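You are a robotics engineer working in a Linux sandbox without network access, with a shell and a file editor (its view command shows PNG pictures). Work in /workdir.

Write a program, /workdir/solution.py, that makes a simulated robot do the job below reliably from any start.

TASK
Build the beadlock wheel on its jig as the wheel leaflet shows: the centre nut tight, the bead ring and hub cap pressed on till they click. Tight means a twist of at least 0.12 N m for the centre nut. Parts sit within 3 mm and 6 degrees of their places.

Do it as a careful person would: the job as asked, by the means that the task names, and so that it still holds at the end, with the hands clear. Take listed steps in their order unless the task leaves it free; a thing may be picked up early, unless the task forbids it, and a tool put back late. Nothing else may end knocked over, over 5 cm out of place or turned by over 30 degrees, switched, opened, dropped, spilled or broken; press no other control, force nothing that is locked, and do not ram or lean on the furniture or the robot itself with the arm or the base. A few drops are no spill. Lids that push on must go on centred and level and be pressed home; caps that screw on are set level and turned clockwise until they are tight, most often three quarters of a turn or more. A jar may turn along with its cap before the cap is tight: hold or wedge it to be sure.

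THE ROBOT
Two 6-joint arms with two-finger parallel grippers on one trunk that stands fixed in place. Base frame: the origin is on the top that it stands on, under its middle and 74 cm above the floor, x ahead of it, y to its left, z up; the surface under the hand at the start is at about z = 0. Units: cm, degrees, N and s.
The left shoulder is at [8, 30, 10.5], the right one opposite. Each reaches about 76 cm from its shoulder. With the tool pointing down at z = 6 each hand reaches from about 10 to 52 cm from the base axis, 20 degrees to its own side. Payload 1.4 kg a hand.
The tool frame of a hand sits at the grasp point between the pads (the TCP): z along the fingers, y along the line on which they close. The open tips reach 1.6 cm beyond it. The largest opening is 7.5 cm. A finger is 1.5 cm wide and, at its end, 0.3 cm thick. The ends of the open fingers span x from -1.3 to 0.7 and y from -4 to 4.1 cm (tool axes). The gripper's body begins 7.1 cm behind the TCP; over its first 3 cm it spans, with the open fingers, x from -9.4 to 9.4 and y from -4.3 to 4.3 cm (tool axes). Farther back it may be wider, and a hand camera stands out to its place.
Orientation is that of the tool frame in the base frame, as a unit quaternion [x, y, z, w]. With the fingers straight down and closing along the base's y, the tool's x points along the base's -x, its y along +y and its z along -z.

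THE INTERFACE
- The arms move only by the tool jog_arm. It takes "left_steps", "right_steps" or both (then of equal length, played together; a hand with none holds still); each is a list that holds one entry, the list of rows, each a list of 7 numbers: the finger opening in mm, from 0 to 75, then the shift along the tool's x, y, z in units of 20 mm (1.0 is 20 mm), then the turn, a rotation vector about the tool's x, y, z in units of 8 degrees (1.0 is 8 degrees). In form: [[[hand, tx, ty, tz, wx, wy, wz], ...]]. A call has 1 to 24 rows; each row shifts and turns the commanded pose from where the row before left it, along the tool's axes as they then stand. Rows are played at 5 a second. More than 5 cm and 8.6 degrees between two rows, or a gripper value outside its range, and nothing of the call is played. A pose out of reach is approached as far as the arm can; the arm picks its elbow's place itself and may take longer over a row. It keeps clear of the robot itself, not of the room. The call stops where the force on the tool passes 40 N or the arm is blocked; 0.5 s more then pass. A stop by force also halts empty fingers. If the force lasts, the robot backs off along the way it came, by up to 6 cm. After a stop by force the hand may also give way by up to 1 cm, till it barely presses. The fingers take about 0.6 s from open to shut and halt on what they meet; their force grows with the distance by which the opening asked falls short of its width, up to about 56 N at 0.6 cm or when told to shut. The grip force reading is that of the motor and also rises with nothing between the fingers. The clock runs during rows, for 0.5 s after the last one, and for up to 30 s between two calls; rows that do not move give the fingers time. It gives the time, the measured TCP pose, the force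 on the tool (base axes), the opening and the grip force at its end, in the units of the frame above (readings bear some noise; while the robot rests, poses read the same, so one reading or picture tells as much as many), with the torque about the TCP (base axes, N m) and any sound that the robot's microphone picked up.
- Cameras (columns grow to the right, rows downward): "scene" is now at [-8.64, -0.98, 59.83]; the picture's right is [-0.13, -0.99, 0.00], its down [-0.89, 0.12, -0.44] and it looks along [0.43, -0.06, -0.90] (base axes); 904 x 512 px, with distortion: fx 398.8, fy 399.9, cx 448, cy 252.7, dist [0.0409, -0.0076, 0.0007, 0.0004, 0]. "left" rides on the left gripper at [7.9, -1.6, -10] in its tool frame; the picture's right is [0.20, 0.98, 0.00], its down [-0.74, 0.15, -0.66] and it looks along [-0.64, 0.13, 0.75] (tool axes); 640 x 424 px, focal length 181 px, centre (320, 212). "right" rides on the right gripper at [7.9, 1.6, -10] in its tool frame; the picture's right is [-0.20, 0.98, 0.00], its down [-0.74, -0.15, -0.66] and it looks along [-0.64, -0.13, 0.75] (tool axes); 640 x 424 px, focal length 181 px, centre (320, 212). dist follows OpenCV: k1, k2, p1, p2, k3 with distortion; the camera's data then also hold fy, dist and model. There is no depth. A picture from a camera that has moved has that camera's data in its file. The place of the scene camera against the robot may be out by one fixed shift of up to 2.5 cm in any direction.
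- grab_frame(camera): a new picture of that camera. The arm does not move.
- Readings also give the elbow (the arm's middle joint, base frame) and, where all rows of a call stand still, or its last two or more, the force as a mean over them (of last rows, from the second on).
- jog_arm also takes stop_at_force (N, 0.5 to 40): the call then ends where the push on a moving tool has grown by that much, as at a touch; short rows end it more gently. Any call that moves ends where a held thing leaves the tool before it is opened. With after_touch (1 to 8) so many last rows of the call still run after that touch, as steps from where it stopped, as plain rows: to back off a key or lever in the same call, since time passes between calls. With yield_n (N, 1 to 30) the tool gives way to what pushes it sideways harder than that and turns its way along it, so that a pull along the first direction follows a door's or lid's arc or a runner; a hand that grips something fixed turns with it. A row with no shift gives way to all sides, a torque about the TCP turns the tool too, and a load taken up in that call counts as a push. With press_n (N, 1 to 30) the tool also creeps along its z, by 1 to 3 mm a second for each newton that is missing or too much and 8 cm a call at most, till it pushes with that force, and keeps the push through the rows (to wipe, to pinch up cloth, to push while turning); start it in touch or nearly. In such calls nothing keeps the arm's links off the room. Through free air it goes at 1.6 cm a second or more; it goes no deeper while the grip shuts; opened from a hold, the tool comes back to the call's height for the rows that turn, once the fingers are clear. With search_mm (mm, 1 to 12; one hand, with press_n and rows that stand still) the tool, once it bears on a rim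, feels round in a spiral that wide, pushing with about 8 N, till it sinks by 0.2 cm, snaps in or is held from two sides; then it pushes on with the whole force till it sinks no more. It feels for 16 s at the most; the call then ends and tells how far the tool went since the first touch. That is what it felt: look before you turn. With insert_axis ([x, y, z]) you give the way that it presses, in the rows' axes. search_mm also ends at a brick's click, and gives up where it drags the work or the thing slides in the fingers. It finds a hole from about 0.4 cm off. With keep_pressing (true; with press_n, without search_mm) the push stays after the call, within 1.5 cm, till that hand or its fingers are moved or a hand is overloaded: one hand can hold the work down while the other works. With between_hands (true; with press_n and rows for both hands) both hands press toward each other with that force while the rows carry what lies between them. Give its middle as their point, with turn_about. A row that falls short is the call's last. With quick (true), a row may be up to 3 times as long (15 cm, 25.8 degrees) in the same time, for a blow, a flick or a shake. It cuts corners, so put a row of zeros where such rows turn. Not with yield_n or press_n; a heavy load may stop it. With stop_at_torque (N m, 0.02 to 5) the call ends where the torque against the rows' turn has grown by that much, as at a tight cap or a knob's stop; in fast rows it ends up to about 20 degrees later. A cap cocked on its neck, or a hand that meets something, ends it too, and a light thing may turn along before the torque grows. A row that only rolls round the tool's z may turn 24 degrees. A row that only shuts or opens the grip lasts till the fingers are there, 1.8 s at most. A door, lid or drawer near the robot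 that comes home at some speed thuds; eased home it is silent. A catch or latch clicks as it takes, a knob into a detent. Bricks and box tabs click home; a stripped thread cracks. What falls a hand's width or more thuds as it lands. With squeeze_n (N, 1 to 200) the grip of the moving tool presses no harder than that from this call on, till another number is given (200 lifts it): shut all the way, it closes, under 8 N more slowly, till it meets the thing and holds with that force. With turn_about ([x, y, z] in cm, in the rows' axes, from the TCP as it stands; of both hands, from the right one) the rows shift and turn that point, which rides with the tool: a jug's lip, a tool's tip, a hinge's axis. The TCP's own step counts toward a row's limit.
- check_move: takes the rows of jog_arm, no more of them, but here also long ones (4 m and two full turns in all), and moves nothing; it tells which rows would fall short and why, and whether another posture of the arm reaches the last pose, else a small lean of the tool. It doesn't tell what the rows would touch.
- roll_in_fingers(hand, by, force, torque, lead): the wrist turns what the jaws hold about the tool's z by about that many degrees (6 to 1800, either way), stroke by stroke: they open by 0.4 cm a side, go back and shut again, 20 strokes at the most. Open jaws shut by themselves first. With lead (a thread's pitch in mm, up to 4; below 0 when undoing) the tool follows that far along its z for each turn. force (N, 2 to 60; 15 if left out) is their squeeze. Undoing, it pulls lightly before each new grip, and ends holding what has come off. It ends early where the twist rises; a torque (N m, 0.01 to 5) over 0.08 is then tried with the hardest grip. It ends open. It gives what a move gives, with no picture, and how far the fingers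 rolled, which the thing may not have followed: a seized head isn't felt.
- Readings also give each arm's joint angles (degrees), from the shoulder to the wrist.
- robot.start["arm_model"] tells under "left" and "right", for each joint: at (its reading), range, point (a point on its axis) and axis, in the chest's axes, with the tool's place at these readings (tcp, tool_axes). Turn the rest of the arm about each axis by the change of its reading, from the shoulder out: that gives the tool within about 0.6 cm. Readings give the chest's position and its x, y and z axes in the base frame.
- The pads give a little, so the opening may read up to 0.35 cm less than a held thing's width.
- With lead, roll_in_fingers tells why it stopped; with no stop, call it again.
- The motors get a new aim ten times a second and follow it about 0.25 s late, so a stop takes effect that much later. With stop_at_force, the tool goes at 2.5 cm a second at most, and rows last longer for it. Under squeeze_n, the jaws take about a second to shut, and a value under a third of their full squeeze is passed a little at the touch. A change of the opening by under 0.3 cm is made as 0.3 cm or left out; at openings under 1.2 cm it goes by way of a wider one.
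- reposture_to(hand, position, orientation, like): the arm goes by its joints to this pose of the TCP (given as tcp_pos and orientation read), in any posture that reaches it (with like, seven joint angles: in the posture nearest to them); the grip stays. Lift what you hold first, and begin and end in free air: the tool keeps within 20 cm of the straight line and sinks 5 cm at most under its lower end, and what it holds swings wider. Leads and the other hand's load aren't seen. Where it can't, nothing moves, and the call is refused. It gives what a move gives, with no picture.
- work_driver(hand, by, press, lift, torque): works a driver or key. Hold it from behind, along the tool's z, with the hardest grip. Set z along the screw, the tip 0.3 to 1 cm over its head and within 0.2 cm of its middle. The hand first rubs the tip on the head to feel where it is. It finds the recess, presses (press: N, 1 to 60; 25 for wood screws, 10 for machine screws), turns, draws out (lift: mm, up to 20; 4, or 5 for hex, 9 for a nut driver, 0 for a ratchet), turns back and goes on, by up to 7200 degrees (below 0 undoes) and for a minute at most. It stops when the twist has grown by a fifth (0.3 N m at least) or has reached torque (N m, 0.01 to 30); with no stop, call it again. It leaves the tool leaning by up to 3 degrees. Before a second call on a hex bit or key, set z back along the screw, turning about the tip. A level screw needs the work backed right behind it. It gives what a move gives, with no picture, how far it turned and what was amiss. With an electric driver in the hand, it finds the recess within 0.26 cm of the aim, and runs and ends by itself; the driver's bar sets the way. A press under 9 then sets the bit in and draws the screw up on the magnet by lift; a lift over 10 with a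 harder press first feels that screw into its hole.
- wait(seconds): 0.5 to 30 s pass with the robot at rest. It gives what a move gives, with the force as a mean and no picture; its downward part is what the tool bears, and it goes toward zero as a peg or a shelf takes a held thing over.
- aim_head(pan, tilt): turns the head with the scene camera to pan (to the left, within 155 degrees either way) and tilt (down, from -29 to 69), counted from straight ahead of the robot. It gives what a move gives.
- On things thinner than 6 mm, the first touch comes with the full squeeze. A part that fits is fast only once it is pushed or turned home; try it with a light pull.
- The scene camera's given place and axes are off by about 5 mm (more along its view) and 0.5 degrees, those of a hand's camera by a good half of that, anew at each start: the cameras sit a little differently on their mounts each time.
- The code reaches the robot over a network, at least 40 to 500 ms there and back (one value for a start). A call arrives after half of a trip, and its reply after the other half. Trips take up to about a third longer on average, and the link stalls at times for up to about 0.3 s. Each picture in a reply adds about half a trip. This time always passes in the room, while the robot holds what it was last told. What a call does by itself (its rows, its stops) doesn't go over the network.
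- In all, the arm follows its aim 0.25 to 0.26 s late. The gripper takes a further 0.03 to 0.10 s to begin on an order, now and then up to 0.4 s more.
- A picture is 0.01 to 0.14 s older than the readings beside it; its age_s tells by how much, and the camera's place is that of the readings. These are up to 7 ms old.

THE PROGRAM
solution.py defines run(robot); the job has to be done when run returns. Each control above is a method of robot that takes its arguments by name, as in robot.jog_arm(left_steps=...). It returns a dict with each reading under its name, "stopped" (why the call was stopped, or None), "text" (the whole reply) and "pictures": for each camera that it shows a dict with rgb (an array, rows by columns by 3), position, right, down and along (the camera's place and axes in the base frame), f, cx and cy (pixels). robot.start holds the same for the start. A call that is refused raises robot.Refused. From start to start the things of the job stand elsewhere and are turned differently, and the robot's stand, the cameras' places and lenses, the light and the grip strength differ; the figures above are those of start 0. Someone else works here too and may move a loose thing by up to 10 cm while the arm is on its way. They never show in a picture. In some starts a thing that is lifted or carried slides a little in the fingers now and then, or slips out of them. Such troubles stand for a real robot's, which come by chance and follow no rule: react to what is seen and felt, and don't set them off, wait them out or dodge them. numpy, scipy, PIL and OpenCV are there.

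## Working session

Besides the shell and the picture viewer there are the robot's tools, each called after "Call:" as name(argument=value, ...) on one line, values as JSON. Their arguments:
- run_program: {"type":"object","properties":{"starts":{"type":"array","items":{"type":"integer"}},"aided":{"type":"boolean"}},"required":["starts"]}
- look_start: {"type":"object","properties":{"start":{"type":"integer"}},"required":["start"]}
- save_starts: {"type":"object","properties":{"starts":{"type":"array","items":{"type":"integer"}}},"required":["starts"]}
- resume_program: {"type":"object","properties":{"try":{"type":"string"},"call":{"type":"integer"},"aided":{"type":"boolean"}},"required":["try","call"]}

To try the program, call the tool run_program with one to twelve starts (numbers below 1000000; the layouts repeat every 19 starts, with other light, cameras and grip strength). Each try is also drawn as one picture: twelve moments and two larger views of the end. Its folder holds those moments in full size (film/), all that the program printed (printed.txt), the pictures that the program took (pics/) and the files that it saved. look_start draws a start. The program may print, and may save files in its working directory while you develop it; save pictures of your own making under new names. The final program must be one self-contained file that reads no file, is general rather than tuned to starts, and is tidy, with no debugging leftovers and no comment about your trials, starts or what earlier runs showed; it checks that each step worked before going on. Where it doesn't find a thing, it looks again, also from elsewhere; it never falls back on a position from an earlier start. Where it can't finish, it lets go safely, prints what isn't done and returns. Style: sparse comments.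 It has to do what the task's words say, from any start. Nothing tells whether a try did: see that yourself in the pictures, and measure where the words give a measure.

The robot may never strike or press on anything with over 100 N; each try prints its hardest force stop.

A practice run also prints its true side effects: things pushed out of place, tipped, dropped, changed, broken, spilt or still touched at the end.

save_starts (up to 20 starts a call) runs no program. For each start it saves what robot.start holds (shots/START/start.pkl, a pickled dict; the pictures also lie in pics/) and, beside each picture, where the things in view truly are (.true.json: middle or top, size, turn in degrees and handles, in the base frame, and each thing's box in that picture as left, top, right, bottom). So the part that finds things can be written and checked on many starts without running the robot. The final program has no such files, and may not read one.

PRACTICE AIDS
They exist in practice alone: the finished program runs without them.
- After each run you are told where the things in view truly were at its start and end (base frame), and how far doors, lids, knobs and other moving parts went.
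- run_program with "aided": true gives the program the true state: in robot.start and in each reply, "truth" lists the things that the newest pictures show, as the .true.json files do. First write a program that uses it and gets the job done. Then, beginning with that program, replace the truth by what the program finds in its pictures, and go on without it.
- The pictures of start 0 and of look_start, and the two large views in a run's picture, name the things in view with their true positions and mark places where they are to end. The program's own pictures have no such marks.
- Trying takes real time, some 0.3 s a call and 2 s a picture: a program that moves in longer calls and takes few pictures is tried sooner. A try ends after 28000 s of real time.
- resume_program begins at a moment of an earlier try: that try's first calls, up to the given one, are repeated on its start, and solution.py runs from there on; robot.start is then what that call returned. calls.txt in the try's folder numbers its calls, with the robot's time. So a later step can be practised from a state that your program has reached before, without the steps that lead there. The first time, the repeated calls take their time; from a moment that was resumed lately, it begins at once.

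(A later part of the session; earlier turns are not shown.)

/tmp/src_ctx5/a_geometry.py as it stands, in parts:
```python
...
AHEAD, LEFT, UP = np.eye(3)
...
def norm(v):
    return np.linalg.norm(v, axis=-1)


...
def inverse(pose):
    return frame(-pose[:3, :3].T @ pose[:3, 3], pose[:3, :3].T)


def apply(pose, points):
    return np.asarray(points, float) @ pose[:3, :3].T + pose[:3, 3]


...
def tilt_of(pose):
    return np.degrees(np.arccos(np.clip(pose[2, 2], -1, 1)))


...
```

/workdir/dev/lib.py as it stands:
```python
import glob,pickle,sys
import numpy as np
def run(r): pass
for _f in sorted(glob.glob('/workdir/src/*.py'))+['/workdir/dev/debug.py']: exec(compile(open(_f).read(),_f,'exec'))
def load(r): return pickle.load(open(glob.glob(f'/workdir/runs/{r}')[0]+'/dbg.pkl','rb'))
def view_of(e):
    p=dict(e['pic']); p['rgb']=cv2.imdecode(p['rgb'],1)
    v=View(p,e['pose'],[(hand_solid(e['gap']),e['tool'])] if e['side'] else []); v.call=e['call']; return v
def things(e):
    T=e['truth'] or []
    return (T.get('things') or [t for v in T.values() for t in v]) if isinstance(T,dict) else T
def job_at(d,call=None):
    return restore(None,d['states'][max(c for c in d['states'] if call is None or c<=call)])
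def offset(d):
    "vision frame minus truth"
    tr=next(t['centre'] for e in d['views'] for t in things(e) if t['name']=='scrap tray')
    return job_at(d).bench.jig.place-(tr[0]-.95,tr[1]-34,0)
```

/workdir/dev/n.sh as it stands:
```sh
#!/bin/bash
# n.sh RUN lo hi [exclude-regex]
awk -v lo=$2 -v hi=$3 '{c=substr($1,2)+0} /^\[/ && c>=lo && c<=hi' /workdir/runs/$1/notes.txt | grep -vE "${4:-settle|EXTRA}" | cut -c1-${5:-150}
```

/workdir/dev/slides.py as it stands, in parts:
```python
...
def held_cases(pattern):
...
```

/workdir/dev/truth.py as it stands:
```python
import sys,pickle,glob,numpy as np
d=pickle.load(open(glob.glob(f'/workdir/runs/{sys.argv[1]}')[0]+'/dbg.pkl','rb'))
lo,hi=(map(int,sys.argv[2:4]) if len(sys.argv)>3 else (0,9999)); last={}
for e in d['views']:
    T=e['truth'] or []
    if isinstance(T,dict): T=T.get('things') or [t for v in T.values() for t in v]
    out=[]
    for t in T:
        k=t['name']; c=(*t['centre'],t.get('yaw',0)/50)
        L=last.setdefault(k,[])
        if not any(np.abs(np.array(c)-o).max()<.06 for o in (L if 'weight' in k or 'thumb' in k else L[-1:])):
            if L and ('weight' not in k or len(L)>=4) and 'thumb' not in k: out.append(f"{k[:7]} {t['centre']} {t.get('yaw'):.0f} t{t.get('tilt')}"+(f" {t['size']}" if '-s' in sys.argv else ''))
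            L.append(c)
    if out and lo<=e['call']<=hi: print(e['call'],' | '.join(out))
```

```bash
cd /workdir && cat src/h_handling.py
```

```text
# ---------------------------------------------------------------- picking and placing

PAD = np.array([0, 0, FINGERTIP - 0.45])
GRIP_ROOM = 1.3
PITCHES = 0, 8, -8, 16, -16, 24, -24, 32, -32, 39, -39, 45, -45
DETOUR_COST = 12


class Handling:
    """Brings one part to the wheel, or first to a spot and pose from which that can be done."""

    def __init__(self, bench, part):
        self.bench, self.room, self.wheel = bench, bench.room, bench.wheel
        self.part, self.kind, self.clicks = part, part.kind, bench.room.clicks
        self.opening = round(min(self.kind.width + GRIP_ROOM, 7.5), 1)
        self.look_rise = 1.5 + min(self.kind.shape.height - self.kind.tips, 2)

    def grasps(self, arm, pitch):
        part, (along, aside) = self.part, self.kind.offset
        tips = max(apply(frame(turn=-pitch * LEFT), lattice((-0.55, 0.6), [0], [FINGERTIP]) - PAD)[:, 2])
        yaws = heading(part.place - arm.base) + np.arange(-105, 106, 15)
        if tilt_of(part.pose) < 55:
            lean = rotation(tilt_of(part.pose) * unit(np.cross(UP, part.pose[:3, 2])))
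            pad = apply(part.pose, (self.kind.tips + tips) * UP)
            return [frame(pad, lean @ tool_turn(yaw, pitch)) @ frame((along, side, 0) - PAD)
                    for yaw in yaws for side in {aside, -aside}]
        if tilt_of(part.pose) < 135:
            yaws = heading(part.pose[:, 2]) + np.array([0, 180])
        pad = np.append(part.middle[:2], max(part.middle[2], part.skin[:, 2].min() + 0.15 + tips))
        turns = [tool_turn(yaw, pitch) for yaw in yaws if self.kind.small]
        return [frame(pad - 0.45 * turn[:, 2] * (1, 1, 0), turn) @ frame(-PAD) for turn in turns]

    def cost(self, arm, pose, rise, skip=()):
        """How awkward a pose is, if the tool must also come straight down to it from the given rise."""
        joints = arm.solve(pose)
        margin = arm.kinematics.margin(joints)
        if margin < 3 or (margin := min(margin, arm.margin(nudged(pose, rise * UP)))) < 3:
            return np.inf
        leeway, points = self.room.leeway(arm, pose), apply(pose, hand_skin(self.opening))
        if min(leeway + 0.3, points[:, 2].min(), apply(pose, HAND_BODY)[:, 2].min() - 0.6) < 0:
            return np.inf
        room = min(self.room.elbow_room(points, [self.part, *skip]), leeway)
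        posture = ((joints[5] / 110) ** 2 + (joints[0] / 100) ** 2 + 0.2 * max(-20 - joints[1], 0)
                   + (max(60 - joints[2], 0) / 20) ** 2 + 0.06 * max(8 - margin, 0) ** 2)
        return posture + 4 * max(1.6 - room, 0) ** 2 + 0.25 * max(BERTH - leeway, 0) ** 2

    def best_seat(self, arm, grip):
        """The cost of the seat that suits this grip best, and that seat."""
        seats = self.wheel.seats(self.kind)
        if self.kind is WEIGHT:
            # The stud has to pass between the fingers.
            facing = heading(inverse(grip)[:, 1]) - 90
            seats = [nudged(seat, turn=(heading(seat[:, 3]) + turn - facing) * UP) for seat in seats for turn in (0, 180)]
        costs = [self.cost(arm, self.wheel.pose @ seat @ inverse(grip), self.kind.entry + 1.5, [self.wheel])
                 for seat in seats]
        return min(costs), seats[np.argmin(costs)]

    def best_rest(self, arm, grip):
        """The cost of setting the part down on a free spot, upright or else on its side, and the tool's pose there."""
        spot, best = self.bench.free_spot(self.part, arm), (np.inf, None)
        for pitch, turn in itertools.product(PITCHES, range(-90, 91, 30)):
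            pose = frame(turn=tool_turn(heading(spot - arm.base) + turn, pitch))
            held = Thing(self.kind.shape, self.kind.righted(pose @ grip))
            tilt = tilt_of(held.pose)
            if (lean := min(tilt, abs(tilt - 90))) < 21:
                low = min(held.skin[:, 2].min(), apply(pose, hand_skin(self.opening))[:, 2].min() - 0.1)
                pose = nudged(pose, spot - np.append(held.middle[:2], low))
                cost = self.cost(arm, pose, 2) + (lean / 6) ** 2 + 20 * (tilt > 45)
                best = min(best, (cost, pose), key=lambda option: option[0])
        return best

    def plan(self, arms):
        """The arm and grasp that serve best, and whether they can take the part straight to its seat."""
        part, least, best = self.part, np.inf, None
        for pitch, arm in itertools.product(PITCHES, arms):
            floor = (pitch / 16) ** 2
            if floor > least:
                break
            poses = self.grasps(arm, pitch)
            costs = [floor + self.cost(arm, pose, self.look_rise) + 0.5 * (norm(difference(pose, arm.pose)[1]) > 5)
                     + 1.5 * sum(norm(difference(pose, tried)[1]) < 25 for tried in part.tried) ** 2 for pose in poses]
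            for k in np.argsort(costs)[:6]:
                if costs[k] < least:
                    grip = inverse(poses[k]) @ part.pose
                    direct = self.best_seat(arm, grip)[0] if tilt_of(part.pose) < 4 else np.inf
                    detour = DETOUR_COST + self.best_rest(arm, grip)[0] if direct > DETOUR_COST else np.inf
                    total = costs[k] + min(direct, detour)
                    if total < least and self.room.allows(arm, poses[k]) and self.room.allows(arm, self.above(poses[k])):
                        least, best = total, (arm, poses[k], direct < detour)
        if best is None:
            raise Failure(f"no hand can take hold of the {self.kind.name}")
        note('plan', part.kind.name, best[0].side, best[2], least, 'pitch', 180 - tilt_of(best[1]), best[0].solve(best[1]).round())  #dbg
        return best

    def above(self, grasp):
        return nudged(grasp, self.look_rise * UP)

    def approach(self):
        """Brings a hand over the part, till a picture from there bears out the plan."""
        part = self.part
        for _ in range(4):
            arm, grasp, _ = self.plan(self.bench.workers)
            self.room.make_way(arm)
            arm.opening, expected = min(self.opening + 2.5, 7.5), part.place
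            try:
                self.room.travel(arm, self.above(grasp))
            except Stopped:
                part.tried.append(grasp)
                raise
            view = arm.look()
            self.bench.review(view, but=part)
            if not self.bench.track(view, part):
                break
            if norm(part.place - expected) < 1.5:
                return self.plan([arm])
        raise part.lose("is not where it was")

    def pick(self, arm, grasp):
        self.part.tried.append(grasp)
        arm.opening = self.opening
        if norm(difference(grasp, arm.pose)[1]) > 5:
            self.room.travel(arm, self.above(grasp))
        else:
            arm.move(self.above(grasp), 0.5)
        self.room.slide(arm, grasp)
        arm.settle(grasp, 0.1, 0.2)
        if arm.pose[2, 3] > grasp[2, 3] + 0.5:
            raise self.part.lose("is in the fingers' way")
        arm.set_fingers(0, squeeze_n=25)
        note('gripped', arm.gap, arm.reply[arm.side + '_grip_force'], difference(arm.pose, grasp)[0] * 10)  #dbg
        if abs(arm.gap - self.kind.width) > 0.45:
            raise self.part.lose("is not between the fingers")
        arm.load, arm.grip = self.part, inverse(arm.pose) @ self.part.pose
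        arm.grip[1, 3] = np.sign(arm.grip[1, 3]) * self.kind.offset[1]
        self.measure_grip(arm, arm.look(), lifted=False)

    def check_hold(self, arm):
        if arm.gap < self.kind.width - 0.6:
            raise Failure(f"the {self.kind.name} slipped out of the fingers")

    def measure_grip(self, arm, view, lifted=True):
        """Fits the held part in the picture: it may have slid along the pads or pivoted between them."""
        self.check_hold(arm)
        view, kind, tool = view.behind([self.wheel]), self.kind, arm.pose
        held = Thing(kind.shape, expected := tool @ arm.grip)
        if lifted and self.wheel.hides(view.eye, held.skin).mean() > 0.3:
            return held
        axes = np.array([unit(np.cross(tool[:3, 1], UP)), tool[:3, 1], UP])
        lever, sight = held.place - apply(tool, PAD), unit(held.middle - view.eye)
        spread = [np.r_[size * axis, 0, 0, 0] for size, axis in zip((0.12, 0.03, 0.1 if lifted else 0.02), axes)]
        spread += [size * np.r_[np.radians(np.cross(axis, lever)), axis]
                   for size, axis in zip((0.5, 2 if lifted else 1, 2 * (kind in (REAR, TYRE))), axes)]
        slides = lattice(np.arange(-0.7, 0.75, 0.07), [0], np.arange(-1.68, 0.45, 0.07) if lifted else [0]) @ axes
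        if lifted and kind.small:
            slides = np.outer(np.arange(-1, 1.01, 0.05), unit(np.cross(sight, axes[1])))
        pose, score = refit(view, kind, expected, slides, np.transpose(spread))
        note('  grip', *(np.array(difference(inverse(tool) @ pose, arm.grip)) * [[10], [1]]).round(1), score, arm.gap)  #dbg
        tile(view, [(kind.shape, pose)], f'grip {score:.2f}')  #dbg
        DBG['views'][-1].update(held=KINDS.index(kind), lifted=lifted, got=pose, score=score, wheel=(self.wheel.shape.tubes, self.wheel.pose))  #dbg
        if score > 0.1:
            # One picture does not tell well which way a part went, so a fresh grip is better.
            shift = pose[:3, 3] - held.place
            slid = norm(shift - 0.6 * sight * (shift @ sight)) > (0.24 if kind.small else 0.4)
            if lifted and slid and len(self.part.tried) < 4:
                raise Failure(f"the {kind.name} slid in the fingers")
            arm.grip = inverse(tool) @ pose
        return Thing(kind.shape, tool @ arm.grip)

    def line_up(self, arm, seat, offset):
        """Holds the part just over its seat, by sight. Returns the tool's pose for the part seated."""
        for _ in range(3):
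            view = arm.look()
            held = self.measure_grip(arm, view)
            goal = self.wheel.locate(view.behind([held])) @ seat @ inverse(arm.grip) @ frame(offset * AHEAD)
            shift, turn = difference(goal, arm.pose)
            arm.settle(nudged(goal, (self.kind.entry + 0.5) * UP), sway=0.2)
            if norm(shift[:2]) < 0.3 and norm(turn) < 3:
                break
        return goal

    def work_in(self, arm, goal):
        """Lowers the part on the arm's own give, and circles where it catches. Tells whether it went in."""
        radius, near = 0, np.clip(0.3 * self.kind.entry, 0.26, 0.45)
        for _ in range(16):
            height = arm.pose[2, 3] - goal[2, 3]
            push = nudged(goal, max(height - (0.6 if radius else 1.2), -0.4) * UP)
            circle = [nudged(push, radius * spoke) for spoke in compass(12)] + [push] if radius else []
            arm.follow(line(nudged(goal, height * UP), push, 0.25) + circle + [push], free=False)
            left = arm.pose[2, 3] - goal[2, 3]
            note('  work', radius, height, '->', (difference(arm.pose, goal)[0] * 10).round(1), arm.force, arm.gap)  #dbg
            self.check_hold(arm)
            if self.room.clicks > self.clicks or (left < near and push[2, 3] < goal[2, 3] - 0.2):
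                return True
            radius = radius + 0.17 if left > push[2, 3] - goal[2, 3] + 0.3 else 0
            if radius > 0.55:
                break
        return left < self.kind.entry - 0.8

    def seat(self, arm):
        """Carries the held part to the wheel and sets it in its place."""
        _, seat = self.best_seat(arm, arm.grip)

        def hover():
            return nudged(self.wheel.pose @ seat @ inverse(arm.grip), (self.kind.entry + 0.6) * UP)

        self.room.travel(arm, self.room.raised(arm, hover(), self.room.clear_height(arm, hover(), 0.6)))
        if arm.pose[2, 3] > hover()[2, 3] + 1:
            self.measure_grip(arm, arm.look())
        self.room.slide(arm, hover())
        for offset in (0, 0.22, -0.22):
            if self.work_in(arm, self.line_up(arm, seat, offset)):
                self.part.pose = self.wheel.pose @ seat
                return self.let_go(arm)
            arm.move(nudged(arm.pose, (hover()[2, 3] - arm.pose[2, 3]) * UP), free=False)
        raise Failure(f"the {self.kind.name} would not go into its place")

    def let_go(self, arm):
        arm.set_fingers(arm.gap + (0.6 if self.kind is WEIGHT else 0.9))
        arm.load = None
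        self.room.rise(arm)
        arm.set_fingers(7.5)

    def put_down(self, arm):
        _, goal = self.best_rest(arm, arm.grip)
        if goal is None:
            raise Failure(f"there is no room to put the {self.kind.name} down")
        self.room.travel(arm, nudged(goal, 1.2 * UP))
        arm.move(nudged(goal, -0.25 * UP), 0.3, free=False)
        self.part.pose = laid_flat(self.kind, arm.pose @ arm.grip)
        note('put down', self.part.place, tilt_of(goal @ arm.grip), 180 - tilt_of(goal), difference(arm.pose, goal)[0] * 10, arm.force)  #dbg
        self.let_go(arm)

    def check_seated(self, arm):
        view, part = self.bench.sift(arm.look(), self.part), self.part
        rises = lattice([0], [0], np.arange(0, self.kind.entry + 0.3, 0.07))
        pose, score = refit(view, self.kind, part.pose, rises, [0.1, 0.1, 0.05, 1, 1, 3 * (self.kind is REAR)])
        note('seated', self.kind.name, *(np.array(difference(pose, part.pose)) * [[10], [1]]).round(1), score, likeness(view, self.kind, pose))  #dbg
        tile(view, [(self.kind.shape, pose)], 'seated')  #dbg
        in_place = score > 0.1 and self.wheel.seat_at(self.kind, pose) is not None
        if not in_place and self.room.clicks == self.clicks:
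            raise part.lose("does not seem to be in its place")

    def carry(self):
        arm, grasp, direct = self.approach()
        self.pick(arm, grasp)
        if direct:
            self.seat(arm)
            self.check_seated(arm)
        else:
            self.put_down(arm)
```

```bash
cd /workdir && cat src/i_fastening.py src/j_job.py
```

```text
# ---------------------------------------------------------------- pressing and tightening

THREAD_PITCH = 0.125
NUT_TURN = 360 * NUT.sink / THREAD_PITCH
NUT_TORQUE = 0.23
PEG_PLAY = 8


class Fastening:
    def __init__(self, bench):
        self.bench, self.room, self.wheel = bench, bench.room, bench.wheel
        self.arm = self.centre = None
        self.turned, self.tight, self.idle_torques = 0.0, False, [0.0]

    def over_stud(self, arm, height, turn=0):
        """The tool's pose with the fingertips at this height on the wheel's axis."""
        turned = tool_turn(heading(self.centre - arm.base) + turn)
        return frame(self.centre * (1, 1, 0) + height * UP, turned) @ frame((0.05, 0, -FINGERTIP))

    def reach_over(self, height, opening, turn=0):
        """Brings the handier arm over the stud, and finds the wheel's axis from there."""
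        def handiness(arm):
            return min(arm.margin(self.over_stud(arm, height + 1)), 6) + (not self.room.parked(arm))

        self.centre = self.wheel.place
        arm = self.arm = max(self.bench.workers, key=handiness)
        self.room.make_way(arm)
        arm.opening = 7.5
        pose = self.over_stud(arm, height, turn)
        self.room.travel(arm, self.room.raised(arm, pose, pose[2, 3] + 1))
        self.centre = self.wheel.locate(arm.look())[:3, 3]
        arm.set_fingers(opening)
        return arm

    def press_home(self, kind):
        """Presses on the bead ring or the hub cap with growing force, and tells whether it clicked."""
        top, clicks = kind.seat + kind.shape.height, self.room.clicks
        opening, hardest = (4.6, 34) if kind is BEAD else (0, 26)
        for turn in (0, 70, -70):
            arm = self.reach_over(top, opening, turn)
            pose = self.over_stud(arm, top, turn)
            arm.settle(nudged(pose, 0.4 * UP), 0.1, 0.2)
            arm.move(pose, 0.25, free=False)
            for force in range(6, hardest + 1, 4):
                arm.press(pose, force)
                note('  press', force, (difference(arm.pose, pose)[0] * 10).round(1), arm.force)  #dbg
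                if self.room.clicks > clicks or norm(difference(arm.pose, pose)[0][:2]) > 0.35:
                    break
            arm.press(pose, 0)
            self.room.rise(arm)
            if self.room.clicks > clicks:
                self.wheel.fasten()
                return True
        return False

    def on_nut(self, turn):
        """The fingers follow the nut only part of its way down, to keep clear of the bead ring."""
        return self.over_stud(self.arm, NUT.seat + 0.3 - 0.5 * np.clip(self.turned / NUT_TURN, 0, 1), turn)

    @property
    def angle(self):
        return wrap(heading(self.arm.pose[:, 1]) - heading(self.on_nut(0)[:, 1]))

    def swing(self, to, **options):
        turns = np.linspace(self.angle, to, int(abs(to - self.angle) / 6.2) + 2)[1:]
        self.arm.follow([self.on_nut(turn) for turn in turns], **options)

    def grip_nut(self, turn, squeeze, tolerance):
        self.swing(turn)
        self.arm.settle(self.on_nut(turn), tolerance, 0.15)
        self.arm.set_fingers(0, squeeze_n=squeeze)
        if abs(self.arm.gap - NUT.width) > 0.45:
            raise Failure("the centre nut is not between the fingers")

    def spin(self, start, end):
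        """One light stroke on the nut. Tells whether it turned freely."""
        self.grip_nut(start, 28, 0.12)
        try:
            self.swing(end, free=False, stop_at_torque=0.12 if end < start else 0.5)
            self.idle_torques.append(self.arm.torque[2])
            free = True
        except Stopped as stop:
            if "torque" not in str(stop):
                raise
            free = False
        self.turned += start - self.angle
        note('  stroke', self.turned, (difference(self.arm.pose, self.on_nut(self.angle))[0] * 10).round(1), self.arm.torque[2], self.arm.gap)  #dbg
        self.arm.set_fingers(NUT.width + 1)
        return free

    def twist(self, start):
        """One firm stroke in small steps. Tells whether the nut came tight."""
        self.grip_nut(start, 48, 0.08)
        torques = [0.0, 0.0]
        for turn in range(start - 3, -start, -3):
            self.arm.follow([self.on_nut(turn)], free=False)
            torques.append(self.arm.torque[2] - max(np.mean(self.idle_torques), 0))
            if np.mean(torques[-3:]) > NUT_TORQUE:
                break
        note('  twist', np.array(torques), np.mean(self.idle_torques), self.arm.gap, self.arm.reply[self.arm.side + '_grip_force'])  #dbg
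        self.turned += start - self.angle
        # The wheel has turned along on the jig's peg, so it is turned back to the middle of its play.
        self.swing(self.angle + PEG_PLAY, free=False)
        self.arm.set_fingers(NUT.width + 1)
        return max(np.mean(torques[-3:]), np.mean(torques[-10:]) / 0.8) > NUT_TORQUE

    def tighten(self):
        arm = self.reach_over(NUT.seat + 0.3, NUT.width + 1)
        span = [turn for turn in range(-115, 116, 5) if arm.margin(nudged(self.on_nut(turn), 0.8 * UP)) > 4]
        if len(span) < 10:
            raise Failure("no hand can turn the centre nut")
        for _ in range(18):
            free = self.turned < 1.2 * NUT_TURN and self.spin(span[-1], span[0])
            if not free and self.twist(min(span[-1], -span[0], 50)):
                break
        else:
            raise Failure("the centre nut would not come tight")
        if self.turned < 0.6 * NUT_TURN:
            for _ in range(int(self.turned / (span[-1] - span[0])) + 1):
                self.spin(span[0], span[-1])
            raise Failure("the centre nut jammed on its way down")
        self.tight = True
        self.wheel.fasten()
        self.room.rise(arm)


# ---------------------------------------------------------------- the job

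class Job:
    TRIES = 9

    def __init__(self, robot):
        self.room = Room([Arm(robot, side) for side in ("left", "right")])
        self.bench = Bench(robot, self.room)
        self.fastening = Fastening(self.bench)

    def steps_left(self):
        """What is still to be done, in the leaflet's order: each step's name and the call that does it."""
        steps = [] if self.room.things else [("find the jig", self.bench.set_up)]
        for kind in KINDS:
            steps += [(f"fit the {kind.name}", functools.partial(self.fit, kind))] * (kind.count - self.bench.wheel.count(kind))
            if kind in (BEAD, CAP)[self.room.clicks:]:
                steps.append((f"press the {kind.name} home", functools.partial(self.press, kind)))
            if kind is NUT and not self.fastening.tight:
                steps.append(("tighten the centre nut", self.fastening.tighten))
        return steps

    def fit(self, kind):
        part = self.bench.find(kind)
        if not self.bench.book(part):
            Handling(self.bench, part).carry()
            self.bench.book(part)

    def press(self, kind):
        if not self.fastening.press_home(kind):
            if self.bench.wheel.fitted[-1][0] is not kind:
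                raise Failure(f"the {kind.name} did not click")
            part = self.bench.wheel.take_off()
            self.room.things.append(part)
            raise part.lose("did not click")

    def free_hands(self):
        """Puts down what is still held, and lifts the open hands clear."""
        for arm in self.room.arms:
            if (part := arm.load) is not None:
                arm.set_fingers(0)
                if abs(arm.gap - part.kind.width) < 0.6:
                    Handling(self.bench, part).put_down(arm)
                else:
                    arm.load, part.pose, part.lost = None, arm.pose @ arm.grip, True
            if arm.opening < 7.5:
                arm.set_fingers(arm.opening or arm.gap + 0.8)
                self.room.rise(arm)
                arm.set_fingers(7.5)

    def build(self):
        tries, troubled = collections.Counter(), False
        while steps := self.steps_left():
            name, step = steps[0]
            if not troubled: checkpoint(self, name)  #dbg
            tries[len(steps)] += 1
            if tries[len(steps)] > self.TRIES:
                return
            try:
                if troubled:
                    self.free_hands()
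                    checkpoint(self, 'again')  #dbg
                troubled = False
                step()
            except Failure as trouble:
                print(f"Trouble: {trouble}.")
                note('TROUBLE', trouble)  #dbg
                tries[len(steps)] += self.TRIES // 2 * isinstance(trouble, Missing)
                troubled = True

    def stand_back(self):
        for _ in range(3):
            try:
                self.free_hands()
                return self.room.make_way(None)
            except Failure as trouble:
                print(f"Trouble: {trouble}.")


def run(robot):
    job = Job(robot)
    try:
        job.build()
    finally:
        checkpoint(job, 'end')  #dbg
        job.stand_back()
        job.bench.scene()  #dbg
        left = dict(job.steps_left())
        print(f"Not done: {', '.join(left)}." if left else "The wheel is built.")
```

View /workdir/v/a.png

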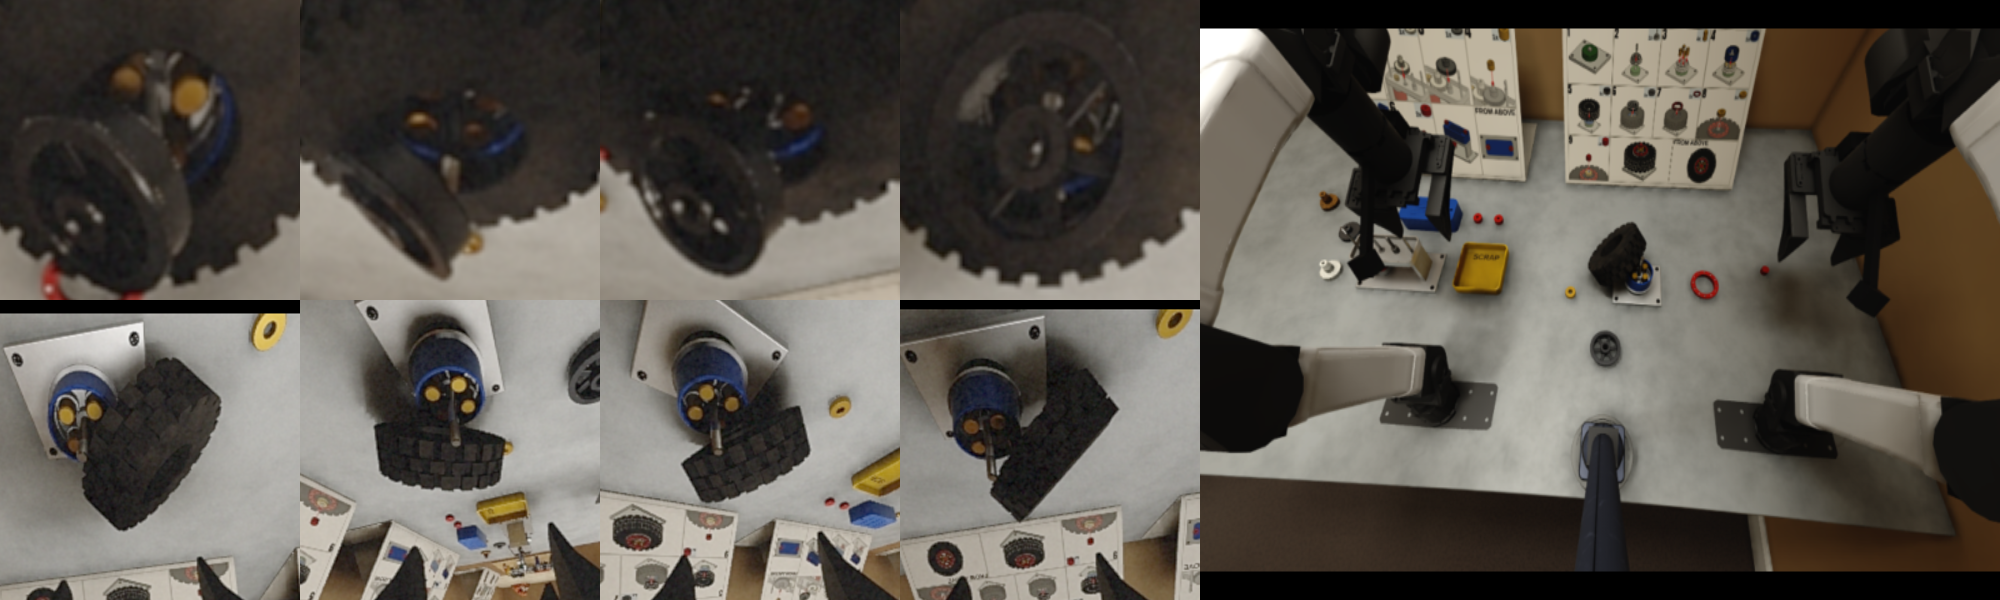

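```bash
cd /workdir && ls; ls runs 2>/dev/null | tail -30; cat dev/r.sh; cat dev/ed.py; cat dev/held.py; cat exp/drop.py; cat dev/debug.py
```

```text
build.sh
dev
exp
pics
resume.sh
runs
shots
solution.py
src
start0
v
026_start4
026_start7
026_start8
027_start10
028_start10
029_start10
029_start11
029_start12
029_start13
029_start16
029_start18
029_start4
029_start5
029_start6
029_start9
030_start18
031_start10
032_start10
033_start12
033_start14
033_start15
033_start16
033_start4
033_start6
034_start12
034_start14
034_start15
034_start16
034_start17
034_start6
#!/bin/bash
# r.sh RUN lo hi [include-regex]: notes merged with truth changes
( ./n.sh $1 $2 $3 'settle|EXTRA|check' ${W:-125} | grep -E "${4:-TROUBLE|located|gripped|put down|seated|STOP|plan}"; python3 truth.py $1 $2 $3 | grep -v "wheel l" | sed -E 's/^([0-9]+) /[\1]      T /' | cut -c1-${W:-125} ) | sort -s -t'[' -k2,2n | sed -E 's/ +/ /g'
def sub(f,a,b,n=1):
    f='/workdir/'+f; s=open(f).read(); assert a in s,(f,a); assert n!=1 or s.count(a)==1,('many',f,a); open(f,'w').write(s.replace(a,b))
"re-run measure_grip offline on recorded held views"
from slides import *
from types import SimpleNamespace as NS
S={}
for r,e,k,c,mid,t in held_cases(sys.argv[1]):
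    if len(sys.argv)>2 and sys.argv[2] not in k.name: continue
    T=e['tool']; ex=T@e['grip']; L=lambda p:apply(inverse(T),p)*10
    h=Handling.__new__(Handling); h.kind=k; h.part=Part(k,ex); h.wheel=Thing(Shape(*e['wheel'][0]),e['wheel'][1])
    arm=NS(pose=T,grip=e['grip'].copy(),gap=e['gap']); DBG['views'].append({}); DBG['calls']=e['call']
    try: h.measure_grip(arm,view_of(e),e['lifted']); al=''
    except Failure as f: al=str(f)
    g=DBG['views'][-1]
    if 'got' not in g: continue
    seen=L(apply(g['got'],UP*mid))-L(apply(ex,UP*mid)); true=L(c)-L(apply(ex,UP*mid))
    S.setdefault((k.name,e['lifted']),[]).append([*true,*seen,g['score']*100])
    if al or g['score']<.1: print(r,e['call'],k.name[:6],'true',true.round(1),'seen',seen.round(1),round(g['score'],2),al[-20:])
for k,v in sorted(S.items()): print(k[0][:6],k[1]*1,len(v),np.median(v,0).round(1),np.abs(np.array(v)[:,3:6]).max(0).round(1),np.min(v,0)[-1].round())
pickle.dump(DBG['tiles'],open('/tmp/tiles.pkl','wb'))

_play=Arm.play; DROPPED=set(); RNG=[]
def _drop(self, aims, **o):
    p=self.load
    if not RNG: RNG.append(np.random.default_rng(int(abs(sum(self.robot.start['left_tcp_pos']))*100)+globals().get('SEED',0)))
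    if p is not None and len(aims)>9 and p.kind.name not in DROPPED and 'RESUME' not in globals():
        DROPPED.add(p.kind.name); k=RNG[0].integers(4,len(aims)-4)
        if RNG[0].random()<globals().get('CHANCE',{}).get(p.kind.name[:2],.6):
            _play(self,aims[:k]); self.opening=min(self.gap+.9,7.5)
            try: _play(self,aims[k:k+2])
            except Stopped: pass
            _play(self,[self.joints]*3); self.opening=0; _play(self,[self.joints]*5)
            raise Stopped(f'TESTDROP {p.kind.name} {self.pose[:3,3]}')
    return _play(self,aims,**o)
Arm.play=_drop


import pickle, time, traceback
np.set_printoptions(precision=2, suppress=True, linewidth=200)
DBG = dict(notes=[], tiles=[], views=[], trace=[], calls=0, states={})
def note(*a):
    DBG['notes'].append(f"[{DBG['calls']}] " + ' '.join(f'{x:.2f}' if isinstance(x, (float, np.floating)) else str(x) for x in a))
def overlay(view, items, size=500, box=None, pad=8, gamma=.6):
    pix = [view.edges(s, p, gap=2)[1] for s, p in items]
    if box is None:
        a = np.vstack(pix[:2] + [view.project(items[0][1][None, :3, 3])]); c = (a.min(0) + a.max(0)) / 2; h = max((a.max(0) - a.min(0)).max() / 2 + pad, 28)
    else: c, h = np.array(box[:2]), box[2]
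    k = size / 2 / h; M = np.array([[k, 0, size / 2 - k * c[0]], [0, k, size / 2 - k * c[1]]])
    im = cv2.warpAffine(view.image, M, (size, size), flags=cv2.INTER_CUBIC); im = (255 * (np.clip(im, 0, 255) / 255) ** gamma).astype('u1')[..., ::-1].copy()
    for px, col in zip(pix, [(255, 255, 0), (255, 0, 255), (0, 255, 0), (0, 0, 255)] * 9):
        for u in px: cv2.circle(im, tuple(np.round((u - c) * k + size / 2).astype(int).tolist()), int(size > 330), col, -1)
    return im
def label(im, t):
    cv2.putText(im, t, (3, 14), 0, 0.45, (0, 0, 0), 3); cv2.putText(im, t, (3, 14), 0, 0.45, (0, 255, 255), 1); return im
def sheet(ims, cols, out):
    ims = list(ims)
    while len(ims) % cols: ims.append(ims[0] * 0)
    cv2.imwrite(out, np.vstack([np.hstack(ims[i:i + cols]) for i in range(0, len(ims), cols)]))
def tile(view, items, text):
    DBG['tiles'].append((DBG['calls'], text, cv2.imencode('.png', label(overlay(view, items, 300), f"{DBG['calls']} {text}"))[1]))
def keep(arm, view):
    view.call = DBG['calls']
    DBG['views'].append(dict(call=DBG['calls'], pic=DBG['pic'], pose=view.pose, side=arm and arm.side, tool=arm and arm.pose, gap=arm and arm.gap, grip=arm and arm.grip, truth=DBG.get('truth')))
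    return view
def trace(arm, rows, options):
    DBG['trace'].append((DBG['calls'], arm.side, rows, arm.aim, arm.joints, 0, arm.force, arm.torque, arm.pose, arm.gap))
def checkpoint(job, name):
    note('=====', name)
    import io
    class P(pickle.Pickler):
        def persistent_id(s, o):
            if isinstance(o, Spy): return 'robot'
            if isinstance(o, type) and o.__name__ in ('Job', 'Arm', 'Room', 'Thing', 'Shape', 'Kinematics', 'Bench', 'Handling', 'Fastening', 'Wheel', 'Part'): return o.__name__
            if isinstance(o, Kind): return 'K' + str(KINDS.index(o))
    f = io.BytesIO(); P(f).dump(job); DBG['states'][DBG['calls']] = f.getvalue()
def restore(robot, blob):
    import io
    class U(pickle.Unpickler):
        def persistent_load(s, i): return robot if i == 'robot' else globals()[i] if i in globals() else KINDS[int(i[1:])]
    job = U(io.BytesIO(blob)).load()
    for t in job.room.things:
        if getattr(t, 'kind', None): t.shape = t.kind.shape
    return job
class Spy:
    def __init__(s, robot): s.robot, s.start, s.Refused = robot, robot.start, robot.Refused
    def __getattr__(s, name):
        def call(**k):
            DBG['calls'] += 1
            r = getattr(s.robot, name)(**k)
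            if r.get('pictures'):
                p = dict(list(r['pictures'].values())[0]); p['rgb'] = cv2.imencode('.png', np.ascontiguousarray(p['rgb']))[1]; DBG['pic'] = p; DBG['truth'] = r.get('truth')
            extra = {a: b for a, b in r.items() if a not in s.start and a not in ('truth',) and 'mean' not in a and 'joints allow' not in a and a != 'taken'}
            if extra and name != 'check_move': note('EXTRA', name, extra)
            return r
        return call
_run = run
def run(robot):
    t = time.process_time()
    if 'RESUME' in globals():
        DBG['calls'] = RESUME_AT; Job.__init__ = lambda s, r: s.__dict__.update(restore(r, RESUME).__dict__)
    try: _run(Spy(robot))
    except Exception: print(traceback.format_exc()[-900:]); note(traceback.format_exc())
    print('calls', DBG['calls'], 'pics', len(DBG['views']), 'cpu', round(time.process_time() - t))
    open('notes.txt', 'w').write('\n'.join(DBG['notes']) + '\n')
    pickle.dump(DBG, open('dbg.pkl', 'wb'))
```

```bash
cd /workdir && cp -r src /tmp/src_ctx6 && grep -n "=====\|TROUBLE" runs/034_start17/notes.txt | tail -30 | cut -c1-150; cat dev/n.sh; cat dev/slides.py | head -30
```

```text
65:[117] ===== fit the brass weight
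83:[140] ===== fit the brass weight
103:[164] ===== fit the brass weight
120:[187] ===== fit the inner ring
135:[209] ===== fit the tyre
142:[220] TROUBLE TESTDROP tyre [32.83  9.79 15.38]
143:[227] ===== again
154:[243] TROUBLE the tyre is in the fingers' way
156:[249] ===== again
167:[267] TROUBLE stopped in row 3 (left hand): the held thing left the tool; the commanded pose is now the measured one
168:[274] ===== again
183:[304] ===== fit the front rim half
190:[315] TROUBLE TESTDROP front rim half [27.91  4.19 12.46]
191:[322] ===== again
200:[345] ===== fit the front rim half
216:[366] ===== fit the bead ring
239:[394] ===== press the bead ring home
249:[407] ===== fit the centre nut
293:[447] TROUBLE a move is out of the left arm's reach
295:[456] ===== again
346:[502] TROUBLE the centre nut would not go into its place
349:[512] ===== again
379:[540] TROUBLE stopped in row 13 (left hand): the force on the tool passed its limit at 40 N (the readings are from after the stop); the commanded 
390:[549] ===== again
431:[574] TROUBLE the centre nut does not seem to be in its place
432:[574] ===== again
500:[654] TROUBLE the centre nut is not where it was
506:[659] ===== again
562:[728] TROUBLE the centre nut was not found
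563:[728] ===== end
#!/bin/bash
# n.sh RUN lo hi [exclude-regex]
awk -v lo=$2 -v hi=$3 '{c=substr($1,2)+0} /^\[/ && c>=lo && c<=hi' /workdir/runs/$1/notes.txt | grep -vE "${4:-settle|EXTRA}" | cut -c1-${5:-150}
from lib import *
NM={'tyre':'crawler tyre'}
def held_cases(pattern):
    for r in sorted(glob.glob(f'/workdir/runs/{pattern}/dbg.pkl')):
        r=r.split('/')[-2]; d=load(r); off=offset(d)
        for e in d['views']:
            if 'held' not in e: continue
            k=KINDS[e['held']]; ex=e['tool']@e['grip']; c=apply(ex,UP*k.shape.height/2)
            ts=[t for t in things(e) if t['name']==NM.get(k.name,k.name)]
            if not ts: continue
            t=min(ts,key=lambda t:norm(t['centre']+off-c))
            yield r,e,k,np.array(t['centre'])+off,t['size'][2]/2,t
if __name__=='__main__':
    S={}
    for r,e,k,c,mid,t in held_cases(sys.argv[1]):
        T=e['tool']; ex=T@e['grip']; L=lambda p:apply(inverse(T),p)*10
        if not e['lifted']: c0=L(c); t0=t['tilt']
        seen=L(apply(e['got'],UP*mid))-L(apply(ex,UP*mid)); true=L(c)-L(apply(ex,UP*mid))
        S.setdefault((k.name,e['lifted']),[]).append([*true,*seen,e['score']*100])
        if e['lifted'] and (norm(L(c)-c0)>2.2 or norm(difference(e['got'],ex)[0])>.3 and e['score']>.1): print(r,e['call'],k.name[:6],'slid',(L(c)-c0).round(1),'true',true.round(1),'seen',seen.round(1),'tilt',t0,t['tilt'],round(tilt_of(ex)),round(tilt_of(e['got'])),round(e['score'],2))
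    for k,v in sorted(S.items()): print(k[0][:6],k[1]*1,len(v),np.median(v,0).round(1),(1.48*np.median(np.abs(v-np.median(v,0)),0)).round(1))
```

```bash
cd /workdir/dev && W=140 ./r.sh 034_start17 407 460 "." | head -70
```

```text
[407] ===== fit the centre nut
[407] plan centre nut left True 0.38 pitch 0.00 [ 35. 45. 65. 67. 90. -13.]
[409] track centre nut [ 0.02 -0.13 0. ] [0. 0. 0.] 0.49 0.49 16
[409] plan centre nut left True 0.38 pitch 0.00 [ 35. 45. 65. 67. 90. -13.]
[409] T rear ri [29.2, 3.9, 5.5] -180 t0 | bead ri [29.2, 3.9, 7.0] -65 t0
[413] gripped 2.11 23.20 [ 0.97 -0.9 2.81]
[414] grip [-0.3 0.2 -0.1] [-0. 0.1 0. ] 0.42 2.11
[414] T centre [41.7, 6.7, 0.5] 156 t0
[417] grip [ 1.1 -0. -2.5] [-0.1 -3.2 0. ] 0.38 2.11
[417] wheel [0.15 0.57 0.5 ] 1.31 0.47
[417] T centre [29.1, 4.0, 9.8] 157 t0
[422] grip [ 0.7 -0.2 -1.4] [-0.1 -1.1 -0. ] 0.40 2.11
[422] wheel [0.46 0.55 0.35] 1.31 0.51
[422] T centre [29.4, 3.8, 9.6] 157 t3
[425] work 0 1.42 -> [-1.9 1.1 3.8] [ 0.9 -1.1 1.2] 2.11
[426] work 0 0.38 -> [-1.8 1.2 3.3] [ 1.6 -0.9 6.1] 2.11
[427] work 0.17 0.33 -> [-1.6 1.4 3.7] [ 0.1 -1. 2.9] 2.11
[428] work 0.34 0.37 -> [-1.9 1.3 3.7] [ 1.3 -0.7 3.3] 2.11
[429] work 0.51 0.37 -> [-2.1 1.3 3.6] [ 1.1 -0.9 3.4] 2.11
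[431] grip [ 0.8 -0.3 -1.5] [-0. -1.9 -0. ] 0.40 2.11
[431] wheel [0.52 0.74 0.48] 1.31 0.51
[431] T brass w [30.3, 4.9, 4.0] -3 t0 | inner r [29.3, 3.9, 3.8] 126 t0 | crawler [29.4, 3.9, 4.5] -35 t0 | front r [29.3, 3.9, 6.1] -
[436] work 0 1.50 -> [ 0.5 0.3 14. ] [0.8 0. 5.9] 2.11
[437] work 0.17 1.40 -> [-0.4 0.4 6.3] [ 0.6 -1.1 -0.1] 2.11
[438] work 0 0.63 -> [-0.9 -0.5 4.7] [ 2.2 -1.2 4.4] 2.11
[439] work 0.17 0.47 -> [-0.9 -0. 4.9] [-0.4 -1.1 3.3] 2.11
[440] work 0.34 0.49 -> [-1.4 0.2 5. ] [ 1. -0.2 2.8] 2.08
[441] work 0.51 0.50 -> [-1.3 -0.2 4.9] [ 1.9 -0.8 3.4] 2.08
[443] grip [ 0.8 -0.2 -1.3] [-0. -1.1 -0. ] 0.45 2.08
[443] wheel [0.29 0.74 0.48] 1.31 0.52
[443] T crawler [29.3, 3.9, 4.5] -35 t0 | centre [29.3, 3.9, 9.1] 158 t0
[447] grip [ 0. -0.1 -0.6] [-0. -1.3 -0. ] 0.43 2.08
[447] wheel [0.56 0.87 0.66] 1.31 0.51
[447] TROUBLE a move is out of the left arm's reach
[447] T centre [29.7, 3.5, 9.3] 158 t1
[451] put down [31.92 20.21 0. ] 0.15 8.00 [-0.28 0.88 3.02] [0.3 0.2 5.9]
[456] ===== again
[456] plan centre nut left True 0.77 pitch 8.00 [ 21. 24. 102. 59. 90. 0.]
[458] track centre nut [ 0.27 -0.01 0. ] [0. 0. 0.] 0.52 0.52 17
[458] plan centre nut left True 0.76 pitch 8.00 [ 21. 24. 102. 60. 90. 0.]
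[458] T centre [33.7, 19.9, 0.5] -176 t0
```

```bash
cd /workdir/dev && python3 slides.py '0[23][349]_*' | tail -60
```

```text
Traceback (most recent call last):
  File "/workdir/dev/slides.py", line 17, in <module>
    if not e['lifted']: c0=L(c); t0=t['tilt']
           ~^^^^^^^^^^
KeyError: 'lifted'
```

```bash
cd /workdir/dev && cat > t.py <<'E'
from slides import *
S={}
for pat in ('029_*','033_*','034_*'):
    last=None
    for r,e,k,c,mid,t in held_cases(pat):
        T=e['tool']; ex=T@e['grip']; L=lambda p:apply(inverse(T),p)*10
        if not e['lifted']: n=0; c0=L(c)
        else: n+=1
        got=e['got'] if e['score']>.1 else ex
        err=L(apply(got,UP*mid))-L(c)
        if norm(L(c)-c0)<3: S.setdefault((k.name[:6],min(n,4)),[]).append([*err,tilt_of(got)-t['tilt']])
for k,v in sorted(S.items()): v=np.array(v); print(k,len(v),np.median(v,0).round(1),(1.48*np.median(np.abs(v-np.median(v,0)),0)).round(1),np.abs(v).max(0).round(1))
E
python3 t.py
```

```text
('bead r', 0) 15 [-0.5  0.9  0.1  1.5] [3.3 2.5 0.2 0.4] [  7.8   5.6   3.5 179.6]
('bead r', 1) 6 [ 1.   0.3 -1.2 -1. ] [1.  0.4 0.7 0.8] [  2.2   0.9   2.2 179.7]
('bead r', 2) 1 [   1.     0.6   -3.4 -167.5] [0. 0. 0. 0.] [  1.    0.6   3.4 167.5]
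('brass ', 0) 70 [-1.2  0.   0.   0.7] [1.9 1.8 0.  0.6] [  8.8   5.7   2.9 179.3]
('brass ', 1) 39 [-1.1  0.1  0.7  0.1] [0.7 0.6 0.8 0.8] [  5.4   1.5   5.  169.4]
('brass ', 2) 22 [-1.6 -0.2  0.7 -0.4] [0.7 0.7 1.2 1.5] [4.6 1.2 5.7 2. ]
('centre', 0) 10 [ 1.3  0.3 -0.   0.2] [1.3 1.6 0.  0.1] [5.7 4.3 0.3 1. ]
('centre', 1) 5 [ 0.6  0.4 -1.8  2. ] [1.2 0.2 0.5 1.4] [1.7 0.7 2.8 3. ]
('centre', 2) 3 [ 2.3  0.3 -4.1 -0.9] [0.3 0.1 0.4 0.2] [2.5 0.5 4.3 1.8]
('centre', 3) 2 [ 4.3  0.2 -6.1  2.3] [0.1 0.3 0.4 0.7] [4.3 0.4 6.3 2.8]
('centre', 4) 5 [ 5.3 -0.4 -7.5  0.5] [0.3 0.4 0.6 1.3] [6.4 1.  8.7 2.1]
('front ', 0) 14 [-1.6  0.3 -0.5  2.1] [1.7 1.8 0.5 1.8] [ 6.2  4.1  6.1 13.6]
('front ', 1) 5 [ 0.5  0.1 -1.1 -0.6] [1.5 0.6 1.2 0.3] [2.  0.6 1.9 4.3]
('front ', 2) 1 [-1.4  0.1  1.4 -2.8] [0. 0. 0. 0.] [1.4 0.1 1.4 2.8]
('hub ca', 0) 14 [-2.8  0.5  0.5  0.3] [3.1 3.7 1.3 1.2] [293.9 291.2 213.5 104.6]
('hub ca', 1) 4 [ 2.1 -0.2  2.5  1. ] [3.6 0.1 4.  0.2] [7.8 0.4 8.5 2.3]
('hub ca', 2) 1 [ 7.2  0.1  4.4 -1.9] [0. 0. 0. 0.] [7.2 0.1 4.4 1.9]
('inner ', 0) 14 [-0.7  0.8  0.1  1.4] [3.3 1.8 0.2 0.3] [  6.9   5.3   1.8 178.9]
('inner ', 1) 6 [-0.1  0.9  0.1 -1.1] [0.2 0.1 0.7 0.6] [0.7 0.9 0.7 1.7]
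('rear r', 0) 24 [-0.7 -0.2  0.   1. ] [1.7 1.  0.2 0.4] [4.4 5.6 0.7 1.8]
('rear r', 1) 8 [ 0.3 -0.2  0.8 -0.2] [0.8 0.2 0.7 0.8] [0.9 1.  1.3 1.3]
('tyre', 0) 16 [ 1.2  0.3 -0.2  0.7] [2.  1.4 0.3 0.3] [5.9 4.5 0.8 1.5]
('tyre', 1) 5 [ 1.1  0.1  0.2 -0.4] [0.9 0.9 0.9 0.6] [1.7 0.8 0.8 0.8]
```

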